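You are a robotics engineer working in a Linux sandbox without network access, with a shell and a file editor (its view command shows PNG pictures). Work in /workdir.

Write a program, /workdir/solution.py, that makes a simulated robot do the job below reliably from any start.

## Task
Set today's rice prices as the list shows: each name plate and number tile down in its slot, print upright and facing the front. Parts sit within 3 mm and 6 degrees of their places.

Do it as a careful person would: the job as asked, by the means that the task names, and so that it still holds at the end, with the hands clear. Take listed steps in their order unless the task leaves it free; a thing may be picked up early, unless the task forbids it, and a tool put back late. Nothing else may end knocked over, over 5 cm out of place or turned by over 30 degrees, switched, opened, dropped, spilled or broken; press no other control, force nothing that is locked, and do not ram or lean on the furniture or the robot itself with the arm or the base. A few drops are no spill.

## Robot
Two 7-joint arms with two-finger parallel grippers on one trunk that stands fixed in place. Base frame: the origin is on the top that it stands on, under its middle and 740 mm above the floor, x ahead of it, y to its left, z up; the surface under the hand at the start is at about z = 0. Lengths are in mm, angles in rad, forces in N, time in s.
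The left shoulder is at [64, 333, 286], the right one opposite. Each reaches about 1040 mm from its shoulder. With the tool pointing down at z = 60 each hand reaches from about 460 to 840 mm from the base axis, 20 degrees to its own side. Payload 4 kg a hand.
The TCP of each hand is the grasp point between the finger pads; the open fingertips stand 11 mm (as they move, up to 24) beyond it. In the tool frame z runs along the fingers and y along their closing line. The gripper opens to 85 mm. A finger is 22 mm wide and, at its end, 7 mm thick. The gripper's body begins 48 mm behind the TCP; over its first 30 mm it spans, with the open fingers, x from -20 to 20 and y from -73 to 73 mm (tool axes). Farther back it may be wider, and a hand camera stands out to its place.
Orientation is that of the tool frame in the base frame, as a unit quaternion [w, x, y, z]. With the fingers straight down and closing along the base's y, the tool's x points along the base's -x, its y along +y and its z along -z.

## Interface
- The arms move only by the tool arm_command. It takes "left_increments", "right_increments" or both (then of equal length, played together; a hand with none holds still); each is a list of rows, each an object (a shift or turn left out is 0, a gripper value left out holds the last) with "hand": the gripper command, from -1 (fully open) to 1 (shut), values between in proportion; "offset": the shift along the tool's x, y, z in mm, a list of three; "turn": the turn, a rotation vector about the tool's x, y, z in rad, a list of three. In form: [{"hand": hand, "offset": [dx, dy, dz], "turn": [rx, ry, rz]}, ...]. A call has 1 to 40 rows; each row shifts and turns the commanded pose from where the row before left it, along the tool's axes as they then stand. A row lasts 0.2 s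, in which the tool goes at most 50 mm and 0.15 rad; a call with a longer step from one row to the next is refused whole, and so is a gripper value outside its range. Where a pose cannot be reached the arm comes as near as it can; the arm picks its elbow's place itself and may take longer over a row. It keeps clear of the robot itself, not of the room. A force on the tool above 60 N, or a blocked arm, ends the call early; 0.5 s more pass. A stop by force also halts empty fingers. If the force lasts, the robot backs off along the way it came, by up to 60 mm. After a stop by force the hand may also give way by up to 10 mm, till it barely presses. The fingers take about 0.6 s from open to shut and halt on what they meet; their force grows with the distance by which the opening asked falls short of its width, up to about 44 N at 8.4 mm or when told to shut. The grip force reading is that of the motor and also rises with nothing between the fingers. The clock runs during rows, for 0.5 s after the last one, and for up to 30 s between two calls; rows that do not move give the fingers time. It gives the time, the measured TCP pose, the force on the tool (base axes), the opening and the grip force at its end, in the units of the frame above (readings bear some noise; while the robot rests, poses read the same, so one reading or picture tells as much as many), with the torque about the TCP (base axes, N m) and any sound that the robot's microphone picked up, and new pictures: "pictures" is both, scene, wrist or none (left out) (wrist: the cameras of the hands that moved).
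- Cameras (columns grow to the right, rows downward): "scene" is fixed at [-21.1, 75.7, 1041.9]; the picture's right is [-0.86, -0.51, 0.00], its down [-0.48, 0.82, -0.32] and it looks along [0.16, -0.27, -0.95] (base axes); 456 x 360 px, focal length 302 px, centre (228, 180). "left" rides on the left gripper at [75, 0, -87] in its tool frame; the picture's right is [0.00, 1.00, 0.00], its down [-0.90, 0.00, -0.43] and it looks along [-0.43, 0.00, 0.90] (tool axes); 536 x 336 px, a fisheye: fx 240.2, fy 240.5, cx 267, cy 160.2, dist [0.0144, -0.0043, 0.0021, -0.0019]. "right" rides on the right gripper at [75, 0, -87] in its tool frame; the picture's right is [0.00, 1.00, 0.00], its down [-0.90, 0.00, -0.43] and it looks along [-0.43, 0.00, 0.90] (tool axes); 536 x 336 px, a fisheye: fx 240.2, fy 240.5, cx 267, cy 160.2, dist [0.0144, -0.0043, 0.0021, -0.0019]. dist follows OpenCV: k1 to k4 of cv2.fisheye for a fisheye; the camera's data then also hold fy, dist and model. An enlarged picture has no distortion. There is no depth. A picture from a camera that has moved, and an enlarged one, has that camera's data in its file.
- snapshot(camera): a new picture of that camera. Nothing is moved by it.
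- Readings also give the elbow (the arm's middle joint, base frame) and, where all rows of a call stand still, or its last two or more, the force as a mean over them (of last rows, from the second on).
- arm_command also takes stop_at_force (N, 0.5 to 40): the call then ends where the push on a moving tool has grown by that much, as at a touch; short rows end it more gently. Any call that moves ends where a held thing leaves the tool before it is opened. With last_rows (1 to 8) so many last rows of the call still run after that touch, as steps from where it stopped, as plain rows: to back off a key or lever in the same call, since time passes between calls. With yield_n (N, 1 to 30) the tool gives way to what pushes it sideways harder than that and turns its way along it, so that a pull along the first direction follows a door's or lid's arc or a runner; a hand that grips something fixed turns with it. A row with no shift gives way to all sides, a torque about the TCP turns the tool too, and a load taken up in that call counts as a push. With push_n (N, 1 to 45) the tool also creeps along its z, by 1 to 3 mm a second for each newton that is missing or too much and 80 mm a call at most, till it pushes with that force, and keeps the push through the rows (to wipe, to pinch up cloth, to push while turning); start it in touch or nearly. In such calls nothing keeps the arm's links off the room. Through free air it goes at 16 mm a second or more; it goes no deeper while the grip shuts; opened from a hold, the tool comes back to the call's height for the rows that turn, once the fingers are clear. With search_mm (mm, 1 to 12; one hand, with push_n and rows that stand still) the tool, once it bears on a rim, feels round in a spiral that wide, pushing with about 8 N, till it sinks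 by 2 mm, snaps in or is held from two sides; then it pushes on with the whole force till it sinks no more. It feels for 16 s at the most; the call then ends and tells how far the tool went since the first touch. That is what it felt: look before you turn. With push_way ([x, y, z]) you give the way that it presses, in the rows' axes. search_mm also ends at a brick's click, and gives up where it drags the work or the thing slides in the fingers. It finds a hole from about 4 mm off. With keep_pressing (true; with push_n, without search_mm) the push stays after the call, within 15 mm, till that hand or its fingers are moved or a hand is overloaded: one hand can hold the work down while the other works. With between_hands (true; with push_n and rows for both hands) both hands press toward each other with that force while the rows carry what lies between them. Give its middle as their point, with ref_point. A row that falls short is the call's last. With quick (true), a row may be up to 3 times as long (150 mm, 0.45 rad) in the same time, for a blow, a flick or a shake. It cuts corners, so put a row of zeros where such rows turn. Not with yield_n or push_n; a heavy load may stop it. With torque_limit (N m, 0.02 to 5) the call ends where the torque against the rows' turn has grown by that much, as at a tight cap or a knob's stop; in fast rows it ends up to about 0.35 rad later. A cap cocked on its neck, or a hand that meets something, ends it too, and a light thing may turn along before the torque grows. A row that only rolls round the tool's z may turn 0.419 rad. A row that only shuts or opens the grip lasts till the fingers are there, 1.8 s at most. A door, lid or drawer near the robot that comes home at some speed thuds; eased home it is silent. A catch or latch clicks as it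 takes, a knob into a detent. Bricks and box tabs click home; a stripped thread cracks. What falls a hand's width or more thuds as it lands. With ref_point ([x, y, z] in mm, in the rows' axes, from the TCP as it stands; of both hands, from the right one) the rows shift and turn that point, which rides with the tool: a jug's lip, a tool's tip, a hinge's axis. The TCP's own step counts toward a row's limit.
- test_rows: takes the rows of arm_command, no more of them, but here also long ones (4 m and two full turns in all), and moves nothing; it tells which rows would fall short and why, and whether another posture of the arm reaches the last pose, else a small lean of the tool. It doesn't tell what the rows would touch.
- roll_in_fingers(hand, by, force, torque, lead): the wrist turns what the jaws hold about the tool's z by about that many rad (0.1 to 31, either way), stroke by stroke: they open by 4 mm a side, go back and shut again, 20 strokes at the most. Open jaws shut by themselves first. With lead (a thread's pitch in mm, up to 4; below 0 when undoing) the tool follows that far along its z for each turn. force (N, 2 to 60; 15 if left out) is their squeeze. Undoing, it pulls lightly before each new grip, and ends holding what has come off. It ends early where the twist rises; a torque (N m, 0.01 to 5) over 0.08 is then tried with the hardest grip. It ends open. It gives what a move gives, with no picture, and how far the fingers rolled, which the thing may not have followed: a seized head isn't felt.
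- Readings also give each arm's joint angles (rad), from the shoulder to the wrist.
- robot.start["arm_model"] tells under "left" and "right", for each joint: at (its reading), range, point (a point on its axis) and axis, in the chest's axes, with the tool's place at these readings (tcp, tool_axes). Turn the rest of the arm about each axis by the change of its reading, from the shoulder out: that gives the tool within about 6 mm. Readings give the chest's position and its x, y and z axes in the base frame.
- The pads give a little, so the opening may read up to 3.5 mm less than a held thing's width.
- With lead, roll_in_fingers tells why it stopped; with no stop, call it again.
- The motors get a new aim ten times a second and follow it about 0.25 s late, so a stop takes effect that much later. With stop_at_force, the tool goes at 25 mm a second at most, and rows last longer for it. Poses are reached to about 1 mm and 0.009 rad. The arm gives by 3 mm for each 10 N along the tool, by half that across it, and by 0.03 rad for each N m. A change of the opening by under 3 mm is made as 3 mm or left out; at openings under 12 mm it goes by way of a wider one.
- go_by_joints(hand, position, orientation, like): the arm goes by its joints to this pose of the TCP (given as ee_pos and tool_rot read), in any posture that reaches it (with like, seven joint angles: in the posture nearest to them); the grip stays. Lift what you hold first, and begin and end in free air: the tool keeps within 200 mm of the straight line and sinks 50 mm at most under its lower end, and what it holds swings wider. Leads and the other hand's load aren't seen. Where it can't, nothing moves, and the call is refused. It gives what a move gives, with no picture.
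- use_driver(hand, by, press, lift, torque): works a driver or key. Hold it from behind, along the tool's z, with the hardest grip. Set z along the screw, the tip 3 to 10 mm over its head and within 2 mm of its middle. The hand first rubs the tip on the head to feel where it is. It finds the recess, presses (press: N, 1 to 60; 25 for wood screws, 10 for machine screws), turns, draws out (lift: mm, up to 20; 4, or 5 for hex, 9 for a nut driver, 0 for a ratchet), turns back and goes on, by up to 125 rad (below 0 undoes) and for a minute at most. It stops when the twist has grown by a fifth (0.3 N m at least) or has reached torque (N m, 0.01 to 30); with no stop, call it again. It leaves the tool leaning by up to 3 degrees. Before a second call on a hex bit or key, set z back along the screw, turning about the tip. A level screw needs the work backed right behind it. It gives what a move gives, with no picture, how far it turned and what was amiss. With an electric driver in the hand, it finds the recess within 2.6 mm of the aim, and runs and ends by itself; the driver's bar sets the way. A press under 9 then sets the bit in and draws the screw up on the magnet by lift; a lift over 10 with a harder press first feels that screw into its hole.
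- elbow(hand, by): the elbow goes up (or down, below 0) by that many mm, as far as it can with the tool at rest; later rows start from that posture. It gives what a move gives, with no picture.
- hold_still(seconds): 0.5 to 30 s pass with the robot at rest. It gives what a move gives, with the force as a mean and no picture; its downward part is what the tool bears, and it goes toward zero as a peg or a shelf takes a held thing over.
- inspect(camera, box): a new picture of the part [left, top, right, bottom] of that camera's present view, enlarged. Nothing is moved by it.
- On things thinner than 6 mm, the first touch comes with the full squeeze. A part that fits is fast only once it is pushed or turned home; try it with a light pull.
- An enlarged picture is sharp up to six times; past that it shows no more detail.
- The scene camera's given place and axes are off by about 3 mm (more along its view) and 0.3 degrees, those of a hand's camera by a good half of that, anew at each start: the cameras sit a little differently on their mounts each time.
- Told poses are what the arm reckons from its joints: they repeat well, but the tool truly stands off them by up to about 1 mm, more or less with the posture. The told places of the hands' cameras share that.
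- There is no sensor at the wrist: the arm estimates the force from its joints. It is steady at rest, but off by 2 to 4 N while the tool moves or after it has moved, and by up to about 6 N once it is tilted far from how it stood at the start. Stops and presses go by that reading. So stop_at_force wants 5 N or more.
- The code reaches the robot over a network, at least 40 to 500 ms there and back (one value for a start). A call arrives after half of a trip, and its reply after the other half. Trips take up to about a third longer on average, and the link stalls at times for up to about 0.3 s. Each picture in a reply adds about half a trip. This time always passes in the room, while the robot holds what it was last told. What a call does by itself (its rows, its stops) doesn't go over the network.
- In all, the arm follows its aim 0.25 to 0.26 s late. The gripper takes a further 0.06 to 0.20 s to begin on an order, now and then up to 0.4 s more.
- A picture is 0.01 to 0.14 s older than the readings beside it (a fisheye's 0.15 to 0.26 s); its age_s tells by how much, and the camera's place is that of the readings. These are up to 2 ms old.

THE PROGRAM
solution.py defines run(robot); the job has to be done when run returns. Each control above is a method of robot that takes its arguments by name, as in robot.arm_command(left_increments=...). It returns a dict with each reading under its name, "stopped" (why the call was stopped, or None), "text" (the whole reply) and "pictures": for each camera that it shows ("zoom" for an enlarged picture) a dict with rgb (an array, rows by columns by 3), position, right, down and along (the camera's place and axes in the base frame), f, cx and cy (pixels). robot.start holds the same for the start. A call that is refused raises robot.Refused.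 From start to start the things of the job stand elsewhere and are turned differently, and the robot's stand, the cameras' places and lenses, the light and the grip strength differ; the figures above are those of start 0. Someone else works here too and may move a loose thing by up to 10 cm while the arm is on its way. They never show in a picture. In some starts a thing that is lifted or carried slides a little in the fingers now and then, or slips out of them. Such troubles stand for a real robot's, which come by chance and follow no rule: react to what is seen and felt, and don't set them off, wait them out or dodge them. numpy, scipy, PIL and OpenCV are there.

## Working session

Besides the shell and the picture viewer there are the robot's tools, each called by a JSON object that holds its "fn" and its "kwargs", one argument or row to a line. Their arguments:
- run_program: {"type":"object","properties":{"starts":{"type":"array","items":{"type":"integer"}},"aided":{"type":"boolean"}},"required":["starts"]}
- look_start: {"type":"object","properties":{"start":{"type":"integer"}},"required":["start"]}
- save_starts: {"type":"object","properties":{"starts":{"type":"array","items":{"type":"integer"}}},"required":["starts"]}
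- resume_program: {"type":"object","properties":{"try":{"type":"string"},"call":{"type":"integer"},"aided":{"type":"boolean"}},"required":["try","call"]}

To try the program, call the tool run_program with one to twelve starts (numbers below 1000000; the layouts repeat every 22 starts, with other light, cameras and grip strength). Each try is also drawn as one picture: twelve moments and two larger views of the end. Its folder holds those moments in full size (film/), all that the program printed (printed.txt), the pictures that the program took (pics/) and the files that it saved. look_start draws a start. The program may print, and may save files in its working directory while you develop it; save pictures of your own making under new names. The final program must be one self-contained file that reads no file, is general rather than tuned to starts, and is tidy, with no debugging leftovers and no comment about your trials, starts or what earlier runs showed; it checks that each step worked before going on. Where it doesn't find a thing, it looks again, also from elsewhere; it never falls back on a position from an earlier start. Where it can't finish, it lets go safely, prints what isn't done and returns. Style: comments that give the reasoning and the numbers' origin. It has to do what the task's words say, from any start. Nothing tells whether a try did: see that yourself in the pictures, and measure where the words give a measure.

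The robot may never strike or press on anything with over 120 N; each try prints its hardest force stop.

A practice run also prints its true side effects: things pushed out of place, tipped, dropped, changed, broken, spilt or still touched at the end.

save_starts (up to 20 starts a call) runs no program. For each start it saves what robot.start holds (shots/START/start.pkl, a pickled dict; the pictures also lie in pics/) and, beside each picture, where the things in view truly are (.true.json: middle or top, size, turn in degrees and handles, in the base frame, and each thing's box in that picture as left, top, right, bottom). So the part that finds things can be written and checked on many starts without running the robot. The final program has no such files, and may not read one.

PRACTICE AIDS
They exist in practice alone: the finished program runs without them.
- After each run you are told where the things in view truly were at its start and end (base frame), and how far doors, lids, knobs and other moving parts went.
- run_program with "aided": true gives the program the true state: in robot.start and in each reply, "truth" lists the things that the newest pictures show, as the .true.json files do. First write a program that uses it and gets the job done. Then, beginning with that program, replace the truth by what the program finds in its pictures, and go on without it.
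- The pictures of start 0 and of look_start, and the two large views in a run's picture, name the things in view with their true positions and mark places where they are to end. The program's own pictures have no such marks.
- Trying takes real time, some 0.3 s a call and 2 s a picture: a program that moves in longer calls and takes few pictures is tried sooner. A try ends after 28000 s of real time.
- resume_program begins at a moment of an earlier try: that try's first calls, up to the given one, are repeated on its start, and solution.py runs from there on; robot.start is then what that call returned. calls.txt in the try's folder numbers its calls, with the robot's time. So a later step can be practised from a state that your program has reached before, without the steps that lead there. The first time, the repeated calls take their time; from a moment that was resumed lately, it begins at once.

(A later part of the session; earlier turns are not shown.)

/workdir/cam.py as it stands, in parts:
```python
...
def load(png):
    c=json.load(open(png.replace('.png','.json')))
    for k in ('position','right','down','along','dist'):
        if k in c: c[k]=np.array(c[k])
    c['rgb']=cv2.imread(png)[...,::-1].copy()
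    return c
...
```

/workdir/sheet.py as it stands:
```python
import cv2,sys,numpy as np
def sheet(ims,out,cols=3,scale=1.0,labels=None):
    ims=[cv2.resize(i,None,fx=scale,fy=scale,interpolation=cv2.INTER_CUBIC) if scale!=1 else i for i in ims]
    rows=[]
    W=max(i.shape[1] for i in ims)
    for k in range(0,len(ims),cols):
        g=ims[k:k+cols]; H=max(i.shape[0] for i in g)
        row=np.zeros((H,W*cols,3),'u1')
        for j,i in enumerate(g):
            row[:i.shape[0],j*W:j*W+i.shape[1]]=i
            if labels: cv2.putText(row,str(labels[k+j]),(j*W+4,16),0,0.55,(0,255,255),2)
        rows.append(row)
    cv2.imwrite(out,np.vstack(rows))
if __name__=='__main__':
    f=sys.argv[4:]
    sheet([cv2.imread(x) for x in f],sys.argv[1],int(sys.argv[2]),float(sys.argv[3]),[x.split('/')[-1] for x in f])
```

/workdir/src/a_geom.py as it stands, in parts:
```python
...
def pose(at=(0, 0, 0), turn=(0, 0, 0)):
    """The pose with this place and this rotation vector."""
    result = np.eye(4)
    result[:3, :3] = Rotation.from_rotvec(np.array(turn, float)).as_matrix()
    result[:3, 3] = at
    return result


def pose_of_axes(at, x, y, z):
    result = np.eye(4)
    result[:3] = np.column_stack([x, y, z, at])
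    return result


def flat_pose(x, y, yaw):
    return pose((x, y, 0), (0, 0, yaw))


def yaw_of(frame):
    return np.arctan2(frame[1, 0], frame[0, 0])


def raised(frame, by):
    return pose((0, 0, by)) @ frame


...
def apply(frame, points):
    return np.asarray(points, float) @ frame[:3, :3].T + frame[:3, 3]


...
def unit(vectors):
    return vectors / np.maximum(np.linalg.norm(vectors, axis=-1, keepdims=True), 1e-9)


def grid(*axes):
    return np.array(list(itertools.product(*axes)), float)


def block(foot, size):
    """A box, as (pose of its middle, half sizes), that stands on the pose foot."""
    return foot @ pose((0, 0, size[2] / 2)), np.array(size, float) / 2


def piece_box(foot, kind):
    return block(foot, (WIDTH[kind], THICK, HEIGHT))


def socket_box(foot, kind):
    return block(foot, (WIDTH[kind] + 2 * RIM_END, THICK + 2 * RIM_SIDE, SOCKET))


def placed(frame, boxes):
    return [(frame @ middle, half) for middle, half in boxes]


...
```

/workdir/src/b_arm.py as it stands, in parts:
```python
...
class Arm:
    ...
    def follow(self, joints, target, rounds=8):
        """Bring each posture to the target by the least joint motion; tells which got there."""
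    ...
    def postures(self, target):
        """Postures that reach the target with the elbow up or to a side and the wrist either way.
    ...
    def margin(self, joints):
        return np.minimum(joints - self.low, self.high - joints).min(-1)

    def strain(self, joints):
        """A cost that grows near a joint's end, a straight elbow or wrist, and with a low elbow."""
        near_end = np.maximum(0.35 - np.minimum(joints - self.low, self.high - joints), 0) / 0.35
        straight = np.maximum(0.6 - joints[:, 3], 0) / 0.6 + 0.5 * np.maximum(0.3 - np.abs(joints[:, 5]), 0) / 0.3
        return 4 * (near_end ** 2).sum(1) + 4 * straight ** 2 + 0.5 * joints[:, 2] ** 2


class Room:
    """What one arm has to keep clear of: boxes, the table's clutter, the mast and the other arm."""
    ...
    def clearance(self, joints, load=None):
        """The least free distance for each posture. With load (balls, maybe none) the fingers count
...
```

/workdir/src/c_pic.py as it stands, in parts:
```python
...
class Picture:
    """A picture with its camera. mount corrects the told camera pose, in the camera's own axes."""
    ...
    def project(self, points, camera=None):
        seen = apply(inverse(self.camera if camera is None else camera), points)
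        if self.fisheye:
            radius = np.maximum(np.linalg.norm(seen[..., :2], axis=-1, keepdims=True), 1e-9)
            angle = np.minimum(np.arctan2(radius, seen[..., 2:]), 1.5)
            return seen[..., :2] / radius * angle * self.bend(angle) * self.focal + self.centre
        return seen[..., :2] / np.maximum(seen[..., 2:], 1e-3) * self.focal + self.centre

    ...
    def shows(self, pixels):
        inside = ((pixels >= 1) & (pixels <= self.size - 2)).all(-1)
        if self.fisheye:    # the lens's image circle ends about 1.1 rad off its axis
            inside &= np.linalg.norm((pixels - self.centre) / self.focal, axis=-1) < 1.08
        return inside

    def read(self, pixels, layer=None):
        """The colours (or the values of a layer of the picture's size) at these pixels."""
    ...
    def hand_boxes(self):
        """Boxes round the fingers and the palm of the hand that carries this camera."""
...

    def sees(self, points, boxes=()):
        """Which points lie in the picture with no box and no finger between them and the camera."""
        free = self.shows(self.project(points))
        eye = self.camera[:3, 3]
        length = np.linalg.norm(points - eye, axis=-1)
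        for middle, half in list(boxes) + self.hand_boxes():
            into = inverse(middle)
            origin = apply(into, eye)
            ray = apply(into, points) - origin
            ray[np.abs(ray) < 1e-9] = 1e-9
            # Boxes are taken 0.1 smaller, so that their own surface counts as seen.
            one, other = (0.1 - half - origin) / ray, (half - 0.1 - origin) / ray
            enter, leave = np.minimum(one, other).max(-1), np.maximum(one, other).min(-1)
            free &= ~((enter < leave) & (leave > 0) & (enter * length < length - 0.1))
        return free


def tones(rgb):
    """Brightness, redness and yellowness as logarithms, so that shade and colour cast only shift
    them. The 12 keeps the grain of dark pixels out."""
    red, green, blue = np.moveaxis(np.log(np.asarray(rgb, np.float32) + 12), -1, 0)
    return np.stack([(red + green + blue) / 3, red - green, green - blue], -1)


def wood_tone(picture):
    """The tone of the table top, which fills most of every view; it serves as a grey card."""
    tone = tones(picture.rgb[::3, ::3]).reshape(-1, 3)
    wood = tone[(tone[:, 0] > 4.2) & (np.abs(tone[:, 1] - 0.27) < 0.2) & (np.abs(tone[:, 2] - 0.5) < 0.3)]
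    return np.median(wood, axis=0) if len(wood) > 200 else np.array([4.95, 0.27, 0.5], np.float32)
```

View /workdir/view/a.png

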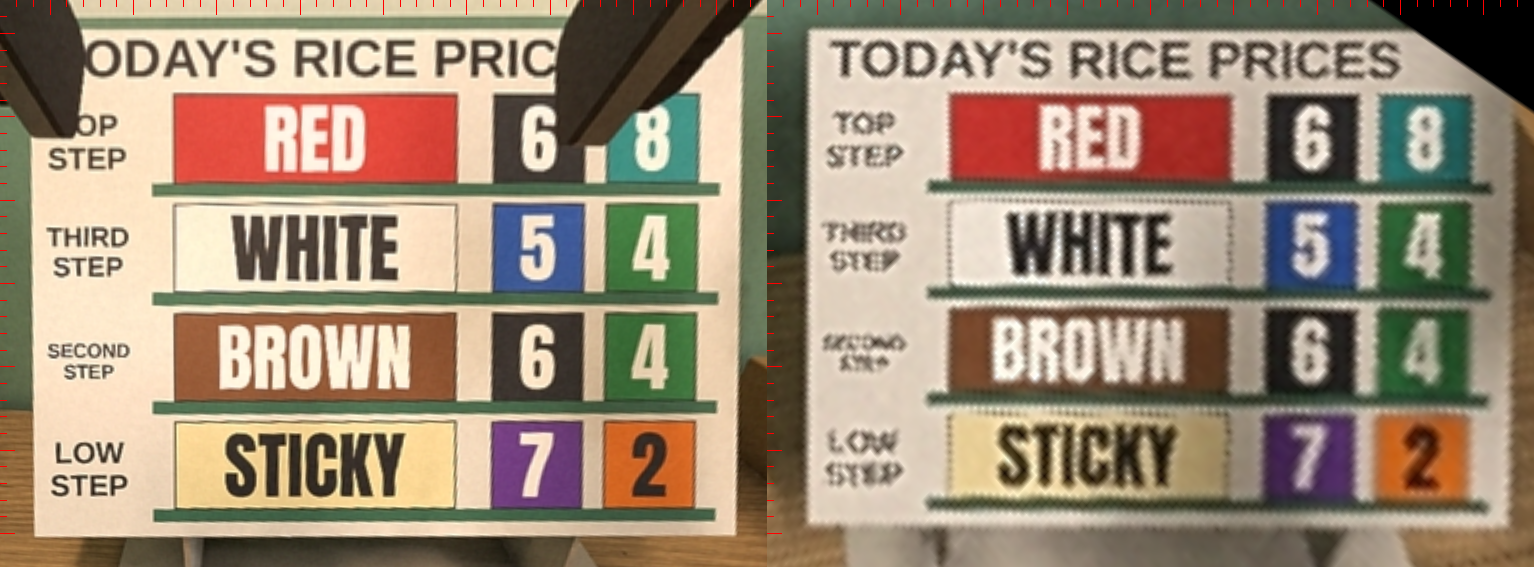

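```bash
cd /workdir; cat > src/d_fit.py <<'E'
# ---------------------------------------------------------------------------- fitting models to edges
class Edges:
    """Points on a model's edges, with each edge's direction, in the model's own frame. With bright,
    the edges run anticlockwise (seen from above) round something redder than its surroundings."""

    def __init__(self, lines, spacing, bright=False):
        points, ways = [], []
        for one, other in lines:
            count = max(2, int(np.linalg.norm(other - one) / spacing))
            points.append(one + np.outer((np.arange(count) + 0.75) / (count + 0.5), other - one))
            ways.append(np.tile(unit(other - one), (count, 1)))
        self.points, self.ways, self.bright = np.concatenate(points), np.concatenate(ways), bright


def ring(corners):
    return list(zip(corners, np.roll(corners, -1, axis=0)))


def top_corners(box):
    return apply(box[0], box[1] * np.array([(-1, -1, 1), (1, -1, 1), (1, 1, 1), (-1, 1, 1)]))


def box_lines(box, feet=True):
    top = top_corners(box)
    bottom = top - 2 * box[1][2] * box[0][:3, 2]
    return ring(top) + list(zip(top, bottom)) + (ring(bottom) if feet else [])


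class Sighting:
    """How strong an edge the picture has across each visible point of a model near a pose."""

    def __init__(self, picture, edges, frame, boxes, reach):
        self.picture = picture
        points, ways = apply(frame, edges.points), edges.ways @ frame[:3, :3].T
        self.pixels = picture.project(points)
        run = picture.project(points + ways) - self.pixels
        self.scale = picture.focal[0] / np.linalg.norm(points - picture.camera[:3, 3], axis=1)   # px per mm
        keep = picture.sees(points, boxes) & (np.linalg.norm(run, axis=1) > 0.25 * self.scale)
        self.points, self.pixels, self.scale, run = edges.points[keep], self.pixels[keep], self.scale[keep], run[keep]
        along = unit(run)
        self.across = np.c_[-along[:, 1], along[:, 0]]
        typical = np.median(self.scale) if keep.any() else 1.0
        self.pitch = max(0.5, reach * typical / 30)
        count = int((reach * typical + 3) / self.pitch)
        self.offsets = np.arange(-count, count + 1) * self.pitch
        lines = self.pixels[:, None] + self.offsets[:, None] * self.across[:, None]
        colours = np.mean([picture.read(lines + aside * along[:, None]) for aside in (-2, -1, 0, 1, 2)], axis=0)
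        slope = gaussian_filter1d(colours, max(1.0, 0.9 / self.pitch), axis=1, order=1)
        if edges.bright:
            rise = np.maximum(-slope[..., 0], 0)
        else:
            rise = np.linalg.norm(slope, axis=-1) * 0.7
        # The step in grey levels that this slope stands for; wood grain makes up to about 15.
        self.step = rise * 2.5 * max(1.0, 1.2 / self.pitch) * picture.shows(lines)
        self.strength = self.step ** 2 / (self.step ** 2 + (60 if edges.bright else 22) ** 2)

    def shift(self, frame, camera=None):
        """How many px across its edge each point lies from where it was looked for."""
        return ((self.picture.project(apply(frame, self.points), camera) - self.pixels) * self.across).sum(1)

    def support(self, shifts, blur=0.0):
        """The edge strength of each point at these shifts; blur is in mm."""
        strength = self.strength
        if blur and len(strength):
            strength = gaussian_filter1d(strength, max(0.3, blur * np.median(self.scale) / self.pitch), axis=1)
        index = np.rint((shifts - self.offsets[0]) / self.pitch).astype(int)
        return strength[np.arange(len(strength)), np.clip(index, 0, len(self.offsets) - 1)]

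    def lock(self, frame, within):
        """Tie each point to the strongest edge near where the pose puts it."""
        away = (self.offsets - self.shift(frame)[:, None]) / np.maximum(within * self.scale, 1.5)[:, None]
        step, rows = self.step, np.arange(len(self.step))
        peaks = np.zeros(step.shape, bool)
        peaks[:, 1:-1] = (step[:, 1:-1] > step[:, :-2]) & (step[:, 1:-1] >= step[:, 2:])
        merit = peaks * self.strength * np.exp(-away ** 2 / 2)
        best = np.clip(merit.argmax(1), 1, step.shape[1] - 2)
        before, at, after = step[rows, best - 1], step[rows, best], step[rows, best + 1]
        part = np.clip((before - after) / np.minimum(2 * (before - 2 * at + after), -1e-6), -0.5, 0.5)
        self.found = self.offsets[best] + part * self.pitch
        self.weight = self.strength[rows, best] * (merit[rows, best] > 0.1)

    def misfit(self, frame, camera=None):
        """Residuals in units of the edges' noise (1 px), flattened so that strays do not count."""
        error = self.shift(frame, camera) - self.found
        return self.weight * np.sign(error) * np.sqrt(np.log1p(error ** 2))


def nudged(frame, change):
    return frame @ pose(change[:3], change[3:])


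def align(pictures, edges, frame, boxes, spans, lever, others=()):
    """Try all poses within spans (shifts along and turns about the model's own axes) and return
    the one whose edges the pictures show best. lever: the model's half size. boxes ride with the
    model; they and the others hide edges."""
    spans = np.array(spans, float)
    sizes = spans * (1, 1, 1, lever, lever, lever)
    fine = max(sizes.max() / 9, 0.5)
    tries = grid(*[np.linspace(-span, span, 2 * int(np.ceil(size / fine)) + 1) for span, size in zip(spans, sizes)])
    total = np.zeros(len(tries))
    for picture in pictures:
        seen = Sighting(picture, edges, frame, placed(frame, boxes) + list(others), np.linalg.norm(sizes))
        small = np.diag((0.5, 0.5, 0.5, 0.005, 0.005, 0.005))
        slopes = np.array([seen.shift(nudged(frame, change)) / change.max() for change in small])
        total += np.concatenate([seen.support(some @ slopes, fine / 2).sum(1)
                                 for some in np.array_split(tries, len(tries) // 2000 + 1)])
    return nudged(frame, tries[total.argmax()])


def polish(pictures, edges, frame, boxes, freedom, others=()):
    """Least squares on the nearest edges; freedom is how far each of the six directions may
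    be expected to move. Returns the pose, the edges' mean strength and the sightings."""
    freedom = np.array(freedom, float)
    change = np.zeros(6)
    for within in (1.2, 0.6):
        now = nudged(frame, change * freedom)
        sightings = [Sighting(picture, edges, now, placed(now, boxes) + list(others), 3.0) for picture in pictures]
        for seen in sightings:
            seen.lock(now, within)
        change = least_squares(lambda c: np.concatenate(
            [seen.misfit(nudged(frame, c * freedom)) for seen in sightings] + [c]), change, max_nfev=25).x
    frame = nudged(frame, change * freedom)
    support = np.concatenate([seen.support(seen.shift(frame)) for seen in sightings])
    return frame, support.sum() / max(len(support), 40), sightings


# ---------------------------------------------------------------------------- finding the things
def ramp(values, zero, one):
    return np.clip((values - zero) / (one - zero), 0, 1).astype(np.float32)


def layers(picture):
    """For each pixel how much it looks like each kind of surface, from its tone against the table's."""
    light, red, yellow = np.moveaxis(tones(cv2.GaussianBlur(picture.rgb, (0, 0), 0.7)) - wood_tone(picture), -1, 0)
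    foreign = ramp(np.hypot(red - 0.04, 0.8 * yellow), 0.14, 0.26)
    green = ramp(red, -0.30, -0.42) * ramp(yellow, -0.65, -0.5)
    return {"green": green, "wood": 1 - foreign, "foreign": foreign,
            "brown": (1 - foreign) * ramp(red * 3 - light, 0.1, 0.45),
            "paper": ramp(light, -0.1, 0.15) * ramp(yellow, -0.1, -0.2) * ramp(red, -0.45, -0.35)}


def frame_points(half_x, half_y, z):
    corners = top_corners(block(pose((0, 0, z)), (2 * half_x, 2 * half_y, 0)))
    return Edges(ring(corners), 24).points


class Thing:
    """A rigid thing on the table: its boxes, its edges, and marks (layer, weight, points) that say
    what its surfaces and surroundings look like."""

    def __init__(self, name, boxes, edges, marks, lever):
        self.name, self.boxes, self.edges, self.marks, self.lever = name, boxes, edges, marks, lever

    def guesses(self, pictures, middle, extent, yaw, yaw_span, count):
        """The best few places for the marks, on a 4 mm and 3 degree grid over the table."""
        cell, pad = 4.0, 70
        shape = (2 * np.array(extent) / cell).astype(int) + 1
        corner = np.array(middle) - extent
        table = np.stack(np.meshgrid(*[corner[i] + (np.arange(shape[i] + 2 * pad) - pad) * cell for i in (0, 1)],
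                                     indexing="ij"), -1)
        looks = [layers(picture) for picture in pictures]
        maps = {}
        for z in {z for _, _, points in self.marks for z in points[:, 2]}:
            points = np.dstack([table, np.full(table.shape[:2], z)])
            for picture, look in zip(pictures, looks):
                pixels = picture.project(points)
                shown = picture.shows(pixels) & (picture.read(pixels, picture.hand_mask()) < 0.5)
                for layer in {layer for layer, _, points in self.marks if z in points[:, 2]}:
                    maps[layer, z] = maps.get((layer, z), 0) + (picture.read(pixels, look[layer]) - 0.5) * shown
        yaws = yaw + np.radians(np.arange(-yaw_span, yaw_span + 1, 3))
        scores = np.zeros((len(yaws), *shape), np.float32)
        for score, angle in zip(scores, yaws):
            for layer, weight, points in self.marks:
                cells = np.rint(apply(flat_pose(0, 0, angle), points)[:, :2] / cell).astype(int) + pad
                for (i, j), z in zip(cells, points[:, 2]):
                    score += maps[layer, z][i:i + shape[0], j:j + shape[1]] * np.float32(weight / len(points))
        found = []
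        for _ in range(count):
            k, i, j = np.unravel_index(scores.argmax(), scores.shape)
            found.append((flat_pose(*(corner + cell * np.array([i, j])), yaws[k]), scores[k, i, j]))
            scores[max(k - 2, 0):k + 3, max(i - 3, 0):i + 4, max(j - 3, 0):j + 4] = -np.inf
        return found

    def likeness(self, pictures, frame, others=()):
        """How well the visible marks agree with the pictures: 1 for all, 0 for no better than chance."""
        total = 0.0
        looks = [layers(picture) for picture in pictures]
        for layer, weight, points in self.marks:
            points = apply(frame, points)
            hiding = list(others) + ([] if layer == "foreign" else placed(frame, self.boxes))
            values = np.concatenate([picture.read(picture.project(points), look[layer])[picture.sees(points, hiding)]
                                     for picture, look in zip(pictures, looks)])
            total += weight * (2 * values - 1).sum() / max(len(values), len(points) / 4)
        return total / sum(abs(weight) for _, weight, _ in self.marks)

    def settle(self, pictures, frame, span, others=()):
        """The pose within span of the given one at which the edges fit, and their mean strength."""
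        while span > 2:
            frame = align(pictures, self.edges, frame, self.boxes, (span, span, 0, 0, 0, span / self.lever),
                          self.lever, others)
            span /= 3
        return polish(pictures, self.edges, frame, self.boxes, (2, 2, 0.3, 0, 0, 0.02), others)[:2]

    def find(self, pictures, middle, extent, yaw, yaw_span, others=()):
        """The best pose in this part of the table, and a mark from 0 to 1 for how sure it is."""
        results = []
        for guess, _ in self.guesses(pictures, middle, extent, yaw, yaw_span, 5):
            frame, support = self.settle(pictures, guess, 10, others)
            results.append((np.sqrt(support * max(self.likeness(pictures, frame, others), 0)), frame))
        sure, frame = max(results, key=lambda result: result[0])
        return frame, sure


def board_thing():
    treads = np.concatenate([grid(np.linspace(-112, 112, 15), foot[1, 3] + np.array([-15, 14]), [foot[2, 3]])
                             for _, foot in SLOTS[::3]])
    rims = Edges([line for box in RIM_BOXES for line in ring(top_corners(box))], 8, bright=True)
    marks = [("green", 2, treads), ("green", -1, frame_points(BOARD_WIDTH / 2 + 25, 2 * STEP_RUN + 25, 0))]
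    return Thing("board", STEP_BOXES + RIM_BOXES, rims, marks, 130)


def holder_thing(kind, filled):
    """A holder with pieces in the seats whose numbers are in filled."""
    length, depth = HOLDERS[kind]["size"]
    base = block(pose(), (length, depth, HOLDER_TOP))
    sockets = [socket_box(seat, kind) for seat in SEATS[kind]]
    pieces = [piece_box(SEATS[kind][i], kind) for i in filled]
    lines = box_lines(base) + [line for box in pieces for line in box_lines(box, feet=False)]
    lines += [line for i, box in enumerate(sockets) if i not in filled for line in ring(top_corners(box))]
    rows = np.array(HOLDERS[kind]["y"])
    lanes = np.r_[(rows[1:] + rows[:-1]) / 2, -depth / 2 + 8, depth / 2 - 8]
    around = frame_points(length / 2 + 12, depth / 2 + 12, 0)
    marks = [("brown", 1, grid(np.linspace(-length / 2 + 8, length / 2 - 8, 14), lanes, [HOLDER_TOP])),
             ("brown", -0.7, around), ("wood", 0.5, around)]
    if filled:
        body = grid(np.arange(-WIDTH[kind] / 2 + 8, WIDTH[kind] / 2, 12), [0], [36, 52])
        marks.append(("foreign", min(1.0, 0.2 * len(filled)), np.concatenate([apply(SEATS[kind][i], body) for i in filled])))
    return Thing(f"{kind} holder", [base] + sockets + pieces, Edges(lines, 8), marks, 120)


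# The list is a 420 x 300 sheet that leans back by 30 degrees on a 200 deep stand. Its cells, as
# (left, right, bottom, top) on the sheet, come in the order of SLOTS, with a bar under each row.
SHEET = pose((0, -96, 86), (-np.radians(30.5), 0, 0))
CELLS = [(left, right, 15 + 65 * row, 68 + 65 * row)
         for row in range(4) for left, right in ((-126, 44), (65, 120), (133, 188))]
LIST_BOXES = [block(SHEET @ pose((0, 3, 0)), (420, 6, 300)), block(pose(), (300, 200, 86))]


def on_sheet(points):
    points = np.array(points, float)
    return apply(SHEET, np.insert(points, 1, 0, axis=-1))


def list_thing():
    outlines = [(-210, 210, 0, 300)] + CELLS + [(-138, 201, bottom - 7.5, bottom) for _, _, bottom, _ in CELLS[::3]]
    lines = [line for a, b, c, d in outlines for line in ring(on_sheet([(a, c), (b, c), (b, d), (a, d)]))]
    heights = 41 + 65 * np.arange(4)
    marks = [("paper", 1, on_sheet(grid((-205, -140, -133, 54, 126, 195, 203), heights))),
             ("paper", -1, on_sheet(grid((71, 77, 108, 114, 139, 145, 176, 182), heights))),
             ("green", 1, on_sheet(grid(np.linspace(-130, 195, 10), heights - 30)))]
    return Thing("list", LIST_BOXES[:1], Edges(lines, 16), marks, 220)


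E
python3 - <<'E'
s=open('/workdir/src/c_pic.py').read()
s=s.replace('''    def sees(self, points''','''    def hand_mask(self):
        """A layer that is 1 where the hand fills the picture."""
        mask = np.zeros(self.rgb.shape[:2], np.float32)
        for middle, half in self.hand_boxes():
            steps = np.linspace(-1, 1, 4)
            outline = cv2.convexHull(np.clip(self.project(apply(middle, grid(steps, steps, steps) * half)),
                                             -5000, 5000).astype(np.int32))
            cv2.fillConvexPoly(mask, outline, 1.0)
        return mask

    def sees(self, points''')
open('/workdir/src/c_pic.py','w').write(s)
E
cat > dev.py <<'E'
import glob
exec(''.join(open(f).read() for f in sorted(glob.glob('/workdir/src/[a-y]_*.py'))))
import pickle, json, cam, time, sys
from sheet import sheet
np.set_printoptions(suppress=True,precision=2,linewidth=170)
def q2T(p,q):
    T=np.eye(4); T[:3,:3]=Rotation.from_quat([q[1],q[2],q[3],q[0]]).as_matrix(); T[:3,3]=p; return T
def start(s): return pickle.load(open(f'/workdir/shots/{s}/start.pkl','rb'))
def start_pics(st): return [Picture(st['pictures']['scene'])]+[Picture(st['pictures'][h],tool=q2T(st[h+'_ee_pos'],st[h+'_tool_rot'])) for h in HANDS]
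def truth(s):
    T={}
    for c in ['scene','left','right']:
        for t in json.load(open(f'/workdir/shots/{s}/pics/000_{c}.true.json'))['things']: T[(t['name'],tuple(t['centre']))]=t
    T=list(T.values()); o={}
    for t in T:
        if 'eight' in t['name']: o['tile']=flat_pose(*t['centre'][:2],np.radians(t['yaw']))
        if 'list' in t['name']: o['list']=flat_pose(*t['centre'][:2],np.radians(t['yaw']))
    P=[t for t in T if 'rice plate' in t['name']]
    o['plate']=flat_pose(*np.mean([t['centre'][:2] for t in P],0),np.radians(P[0]['yaw']))
    return o
def xy(F): return np.array([F[0,3],F[1,3],F[2,3],np.degrees(yaw_of(F))])
def draw(p,edges,F,boxes=(),scale=1,im=None,col=(255,0,255)):
    if im is None: im=cv2.resize(p.rgb.astype('u1'),None,fx=scale,fy=scale,interpolation=cv2.INTER_CUBIC)
    P=apply(F,edges.points); ok=p.sees(P,boxes)
    for u in p.project(P[ok]): cv2.circle(im,tuple(np.rint(((u+.5)*scale-.5)*8).astype(int)),6,col,-1,cv2.LINE_AA,3)
    return im
E
cat > t8.py <<'E'
from dev import *
B={}
for s in range(20):
    t0=time.time(); P=start_pics(start(s)); T=truth(s)
    F,sure=board_thing().find(P,(320,0),(200,560),-np.pi/2,30); B[s]=F
    out=f'{s} board {xy(F)} {sure:.2f}'
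    for k,th,mid,ext,ys in (('tile',holder_thing('tile',list(range(9))),(320,0),(260,760),45),('plate',holder_thing('plate',list(range(4))),(320,0),(260,760),45),('list',list_thing(),(580,0),(160,560),24)):
        G,sure=th.find(P,mid,ext,-np.pi/2,ys,placed(F,STEP_BOXES))
        out+=f' | {k} {np.round(xy(G)-xy(T[k]),0) if k in T else xy(G).round()} {sure:.2f}'
    print(out,round(time.time()-t0,1))
pickle.dump(B,open('boards.pkl','wb'))
E
python3 t8.py
```

```text
0 board [ 307.53 -138.55   -0.1   -86.91] 0.64 | tile [ 0. -2. -0.  0.] 0.57 | plate [-1. -0. -0.  0.] 0.64 | list [-0. -1.  0. -1.] 0.66 4.1
1 board [ 324.27 -223.85    0.13  -86.3 ] 0.62 | tile [-0. -1.  0. -0.] 0.64 | plate [ 198. -572.    0.  -11.] 0.39 | list [-0. -1.  1. -0.] 0.70 4.0
2 board [277.83 274.98   0.08 -96.21] 0.67 | tile [2. 5. 0. 1.] 0.69 | plate [-0. -1. -0. -1.] 0.55 | list [-3.  7.  0. -1.] 0.69 3.6
3 board [ 257.13 -226.29   -0.05  -88.55] 0.52 | tile [ 4.  3.  0. -1.] 0.56 | plate [2. 4. 0. 0.] 0.58 | list [ 562. -286.    0.  -86.] 0.66 3.6
4 board [ 276.42 -208.47    0.03  -86.18] 0.45 | tile [2. 6. 0. 0.] 0.62 | plate [ 3.  6.  0. -0.] 0.65 | list [-1. -0. -0. -0.] 0.54 2.9
5 board [ 276.31 -271.65    0.46  -94.23] 0.68 | tile [ 1. -0.  0.  0.] 0.54 | plate [ 1. -2.  0. -1.] 0.69 | list [-1.  1.  0.  0.] 0.83 3.4
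6 board [ 265.87 -285.87   -0.29  -90.01] 0.45 | tile [-1. -4.  0. -1.] 0.62 | plate [ 5. -4.  0. -0.] 0.69 | list [-3. -2.  0. -0.] 0.71 3.3
7 board [ 295.57 -151.37   -0.36  -83.41] 0.61 | tile [-1. -2.  0. -0.] 0.62 | plate [ 0. -4. -0. -1.] 0.63 | list [-2. -2. -1. -1.] 0.61 3.5
8 board [ 316.14 -117.2    -0.38  -85.45] 0.64 | tile [-1. -2. -0.  0.] 0.69 | plate [-3.  1.  0. -1.] 0.70 | list [-1.  0. -0. -0.] 0.82 3.4
9 board [ 252.4  -200.57    0.52  -90.15] 0.53 | tile [ 52. 328.   0.   1.] 0.57 | plate [ 5. -1. -0.  1.] 0.51 | list [-1.  2.  0.  0.] 0.71 3.7
10 board [ 265.49 -178.54    0.88  -93.79] 0.44 | tile [ 32. 294.   0. -10.] 0.56 | plate [ 5. -7.  0.  1.] 0.60 | list [-2. -1. -0. -0.] 0.56 3.3
11 board [ 322.67 -198.75    0.4   -83.11] 0.44 | tile [ 4. -1. -0.  0.] 0.46 | plate [ 7.  2.  0. -0.] 0.67 | list [ 2.  0. -1.  0.] 0.68 3.5
12 board [222.45 236.77   0.56 -94.7 ] 0.51 | tile [1. 2. 0. 0.] 0.69 | plate [ 1. -1.  0. -0.] 0.44 | list [548. 197.  -1. -93.] 0.68 3.7
13 board [261.82 230.14  -0.26 -95.77] 0.69 | tile [ 1.  2. -1.  0.] 0.69 | plate [ 0. -1. -0. -0.] 0.57 | list [-1.  2. -1. -1.] 0.70 3.8
14 board [ 304.16 -179.03    0.32  -85.  ] 0.55 | tile [ 0. -1.  0.  0.] 0.62 | plate [ 232. -542.    0.  -27.] 0.41 | list [-0.  2. -0.  1.] 0.75 3.6
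15 board [ 272.42 -235.29   -0.03  -92.75] 0.49 | tile [ 0. -1.  0. -0.] 0.61 | plate [ 3. -5. -0. -0.] 0.58 | list [-1. -2. -0. -0.] 0.74 3.4
16 board [ 292.35 -203.33   -0.52  -86.31] 0.66 | tile [ 2. -3. -1. -1.] 0.56 | plate [ 1. -4. -0.  1.] 0.65 | list [ 1. -2. -1. -0.] 0.75 3.6
17 board [ 259.87 -166.06    0.19  -91.03] 0.58 | tile [-2. -3.  0. -0.] 0.60 | plate [ 121. -572.    0.  -26.] 0.43 | list [-3. -2.  0.  0.] 0.77 3.8
18 board [ 292.   -272.17    0.12  -89.36] 0.47 | tile [0. 6. 0. 0.] 0.60 | plate [ 4.  7. -0.  0.] 0.57 | list [-2.  1. -2.  0.] 0.63 3.4
19 board [ 252.11 -300.61    0.17  -91.87] 0.51 | tile [ 0. -1. -0.  0.] 0.71 | plate [-2. -2.  0. -0.] 0.63 | list [ 570. -342.   -1.  -97.] 0.60 3.0
```

```bash
cd /workdir; cat > t9.py <<'E'
from dev import *
B=pickle.load(open('boards.pkl','rb'))
def grip(side,tilt):
    c,s=np.cos(tilt),np.sin(tilt)
    x=np.array([side*c,0,s]); z=np.array([side*s,0,-c])
    return pose_of_axes(np.array([0,0,HEIGHT-14])-5*z,x,np.cross(z,x),z)
# seats: rows front..back ; tiles: 4 7 6 / 2 8 3 / 5 4 6 ; plates white sticky / red brown
src=[('plate',[1]),('tile',[1]),('tile',[3]),('plate',[3]),('tile',[2,8]),('tile',[0,7]),('plate',[0]),('tile',[6]),('tile',[7,0]),('plate',[2]),('tile',[8,2]),('tile',[4])]
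for s in range(20):
    st=start(s); T=truth(s); arms={h:Arm(h,st) for h in HANDS}
    if 'list' not in T: T['list']=flat_pose(*{3:(562,-286),12:(548,197),19:(570,-342)}[s],-np.pi/2)
    boxes=placed(B[s],STEP_BOXES)+placed(T['list'],LIST_BOXES)+[block(T[k],(*HOLDERS[k]['size'],76)) for k in HOLDERS]
    out=[]; t0=time.time()
    for n,(k,idx) in enumerate(src):
        res=[]
        for h in HANDS:
            arm=arms[h]; oth=arms[HANDS[1-HANDS.index(h)]]; room=Room(arm,boxes,oth.column,720)
            for side in (1,-1):
                for tilt in range(-10,61,10):
                    G=grip(side,np.radians(tilt)); cs=[];qs=[]
                    for F in (T[k]@SEATS[k][idx[0]],B[s]@SLOTS[n][1]):
                        q=arm.postures(F@G)
                        if not len(q): break
                        up,ok=arm.follow(q,raised(F@G,100))
                        cl=room.clearance(q)
                        ok&=(cl>3)&(arm.margin(up)>.03)
                        if not ok.any(): break
                        cs.append(np.maximum(arm.strain(q),arm.strain(up))[ok]); qs.append(q[ok])
                    if len(cs)==2:
                        d=np.abs(qs[0][:,None]-qs[1][None]).max(-1)
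                        c=cs[0][:,None]+cs[1][None]+d*.7+(tilt/35)**2
                        i,j=np.unravel_index(c.argmin(),c.shape)
                        res.append((c[i,j],h[0],side,tilt,d[i,j]))
        res.sort()
        out.append('%s%s%d:%.1f'%(res[0][1],'+' if res[0][2]>0 else '-',res[0][3],res[0][0]) if res else 'NONE')
    print(s,' '.join(f'{o:10s}' for o in out),round(time.time()-t0))
E
python3 t9.py
```

```text
0 r--10:0.3  l+10:0.8   l+10:0.4   r-0:0.3    l+30:1.5   l+0:0.2    r-0:0.5    l--10:0.5  l+20:0.9   r-0:0.4    r-20:1.4   l+20:0.7   4
1 l+0:0.5    r+40:2.4   l+30:1.8   r--10:0.5  r+20:1.5   l+30:1.2   r--10:0.5  r--10:0.5  r+0:0.6    r--10:0.5  r+0:0.5    r+0:0.3    5
2 r-40:2.2   l-40:2.8   r-0:0.3    r-40:2.3   r--10:1.0  r-0:0.4    l+20:1.5   r-0:0.5    r-0:0.5    l+10:0.6   l+-10:0.6  l+-10:0.6  5
3 l+0:0.4    l+30:2.2   l+20:0.8   l+0:0.4    r-50:6.1   l+20:0.8   r--10:0.7  l+20:0.8   l+30:1.5   r+0:0.4    r-0:1.1    r-20:1.0   4
4 l+-10:0.7  l+40:2.4   l+40:2.2   l+0:0.6    l+50:3.5   l+30:1.3   r--10:0.6  r+20:0.9   r+20:1.5   r--10:0.6  r-0:0.7    r-10:0.7   4
5 l+0:0.4    l+50:2.9   l+40:2.0   l+0:0.5    r-60:4.3   l+30:1.3   r+10:0.7   r+30:1.4   r-30:1.7   r+0:0.5    r+10:0.7   r+-10:0.5  5
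6 l+20:2.0   l+50:3.4   l+40:2.1   l+0:0.5    r-40:4.6   r-40:2.4   l+-10:1.1  l+40:2.3   r-30:1.6   r--10:0.7  r+-10:0.9  r+-10:0.7  4
7 l+-10:0.5  l+20:1.3   l+20:1.2   r--10:0.4  l+40:2.3   l+10:0.6   r-0:0.4    r--10:0.5  r+10:0.6   r-0:0.4    r-10:0.7   r+30:1.2   5
8 r--10:0.4  l+10:0.8   l+10:0.4   r-0:0.4    l+20:1.5   l+0:0.3    r-0:0.5    l--10:0.6  l+20:0.9   r--10:0.5  r-20:1.2   l+20:0.7   5
9 l+-10:0.5  l+30:1.8   l+20:0.9   l+0:0.4    l+40:2.8   l+20:0.8   r--10:0.7  l+20:1.2   l+40:2.1   r-0:0.5    r+0:1.1    l+30:1.5   4
10 l+-10:0.5  l+30:1.7   l+20:0.8   l+0:0.4    l+40:2.3   l+20:0.7   r-0:0.6    l+20:0.8   l+30:1.3   r-0:0.5    r-0:0.9    l+30:1.2   4
11 l+0:0.5    l+30:1.8   l+20:1.0   r+10:0.3   r-10:2.6   l+20:0.7   r+0:0.5    r-10:0.7   r-0:0.6    r+0:0.5    r-0:0.7    r-10:0.7   5
12 NONE       r-0:1.0    r-0:0.3    r-30:1.4   r--10:1.8  r+20:1.1   l+40:4.3   r-0:0.4    r-0:0.4    l--10:1.9  l+-10:0.6  l+-10:0.5  5
13 r-30:2.1   r--10:1.0  r-0:0.3    r-40:2.2   l-20:2.0   r-0:0.5    l-20:2.4   r-0:0.5    r-0:0.4    l+10:0.8   l+-10:0.6  l+-10:0.5  5
14 l+-10:0.5  l+30:1.7   l+20:1.2   r--10:0.4  r+10:1.9   l+20:0.8   r+0:0.5    r+10:0.4   r+10:0.7   r+0:0.4    r+0:0.6    r+0:0.4    5
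15 r+40:2.3   l+50:3.0   l+50:3.0   l+0:0.4    r-60:5.2   l+30:1.6   r--10:0.6  r+20:1.1   r+30:1.9   r--10:0.6  r+10:0.7   r-20:0.9   4
16 l+0:0.4    l+30:1.6   l+20:0.9   l+0:0.4    l+40:2.5   l+20:0.7   r--10:0.5  r+20:0.7   r+20:1.1   r-0:0.4    r+0:0.6    r+-10:0.6  5
17 l+-10:0.5  l+30:1.8   l+20:0.9   r--10:0.4  l+40:2.4   l+20:0.8   r-0:0.4    l+20:1.1   r+20:1.9   r-0:0.4    r--10:0.8  r+-10:1.3  4
18 l+0:0.5    l+40:2.3   l+30:1.4   l+0:0.5    r-50:3.4   l+30:1.1   r--10:0.6  r-20:1.6   r-20:1.0   r-0:0.5    r+0:0.6    r+-10:0.5  5
19 l+0:0.5    l+40:2.6   l+30:1.2   l+0:0.5    r-50:4.3   l+30:1.1   l+0:1.4    l+30:1.6   r-30:1.6   r--10:0.7  r+-10:1.0  r-20:0.6   4
```

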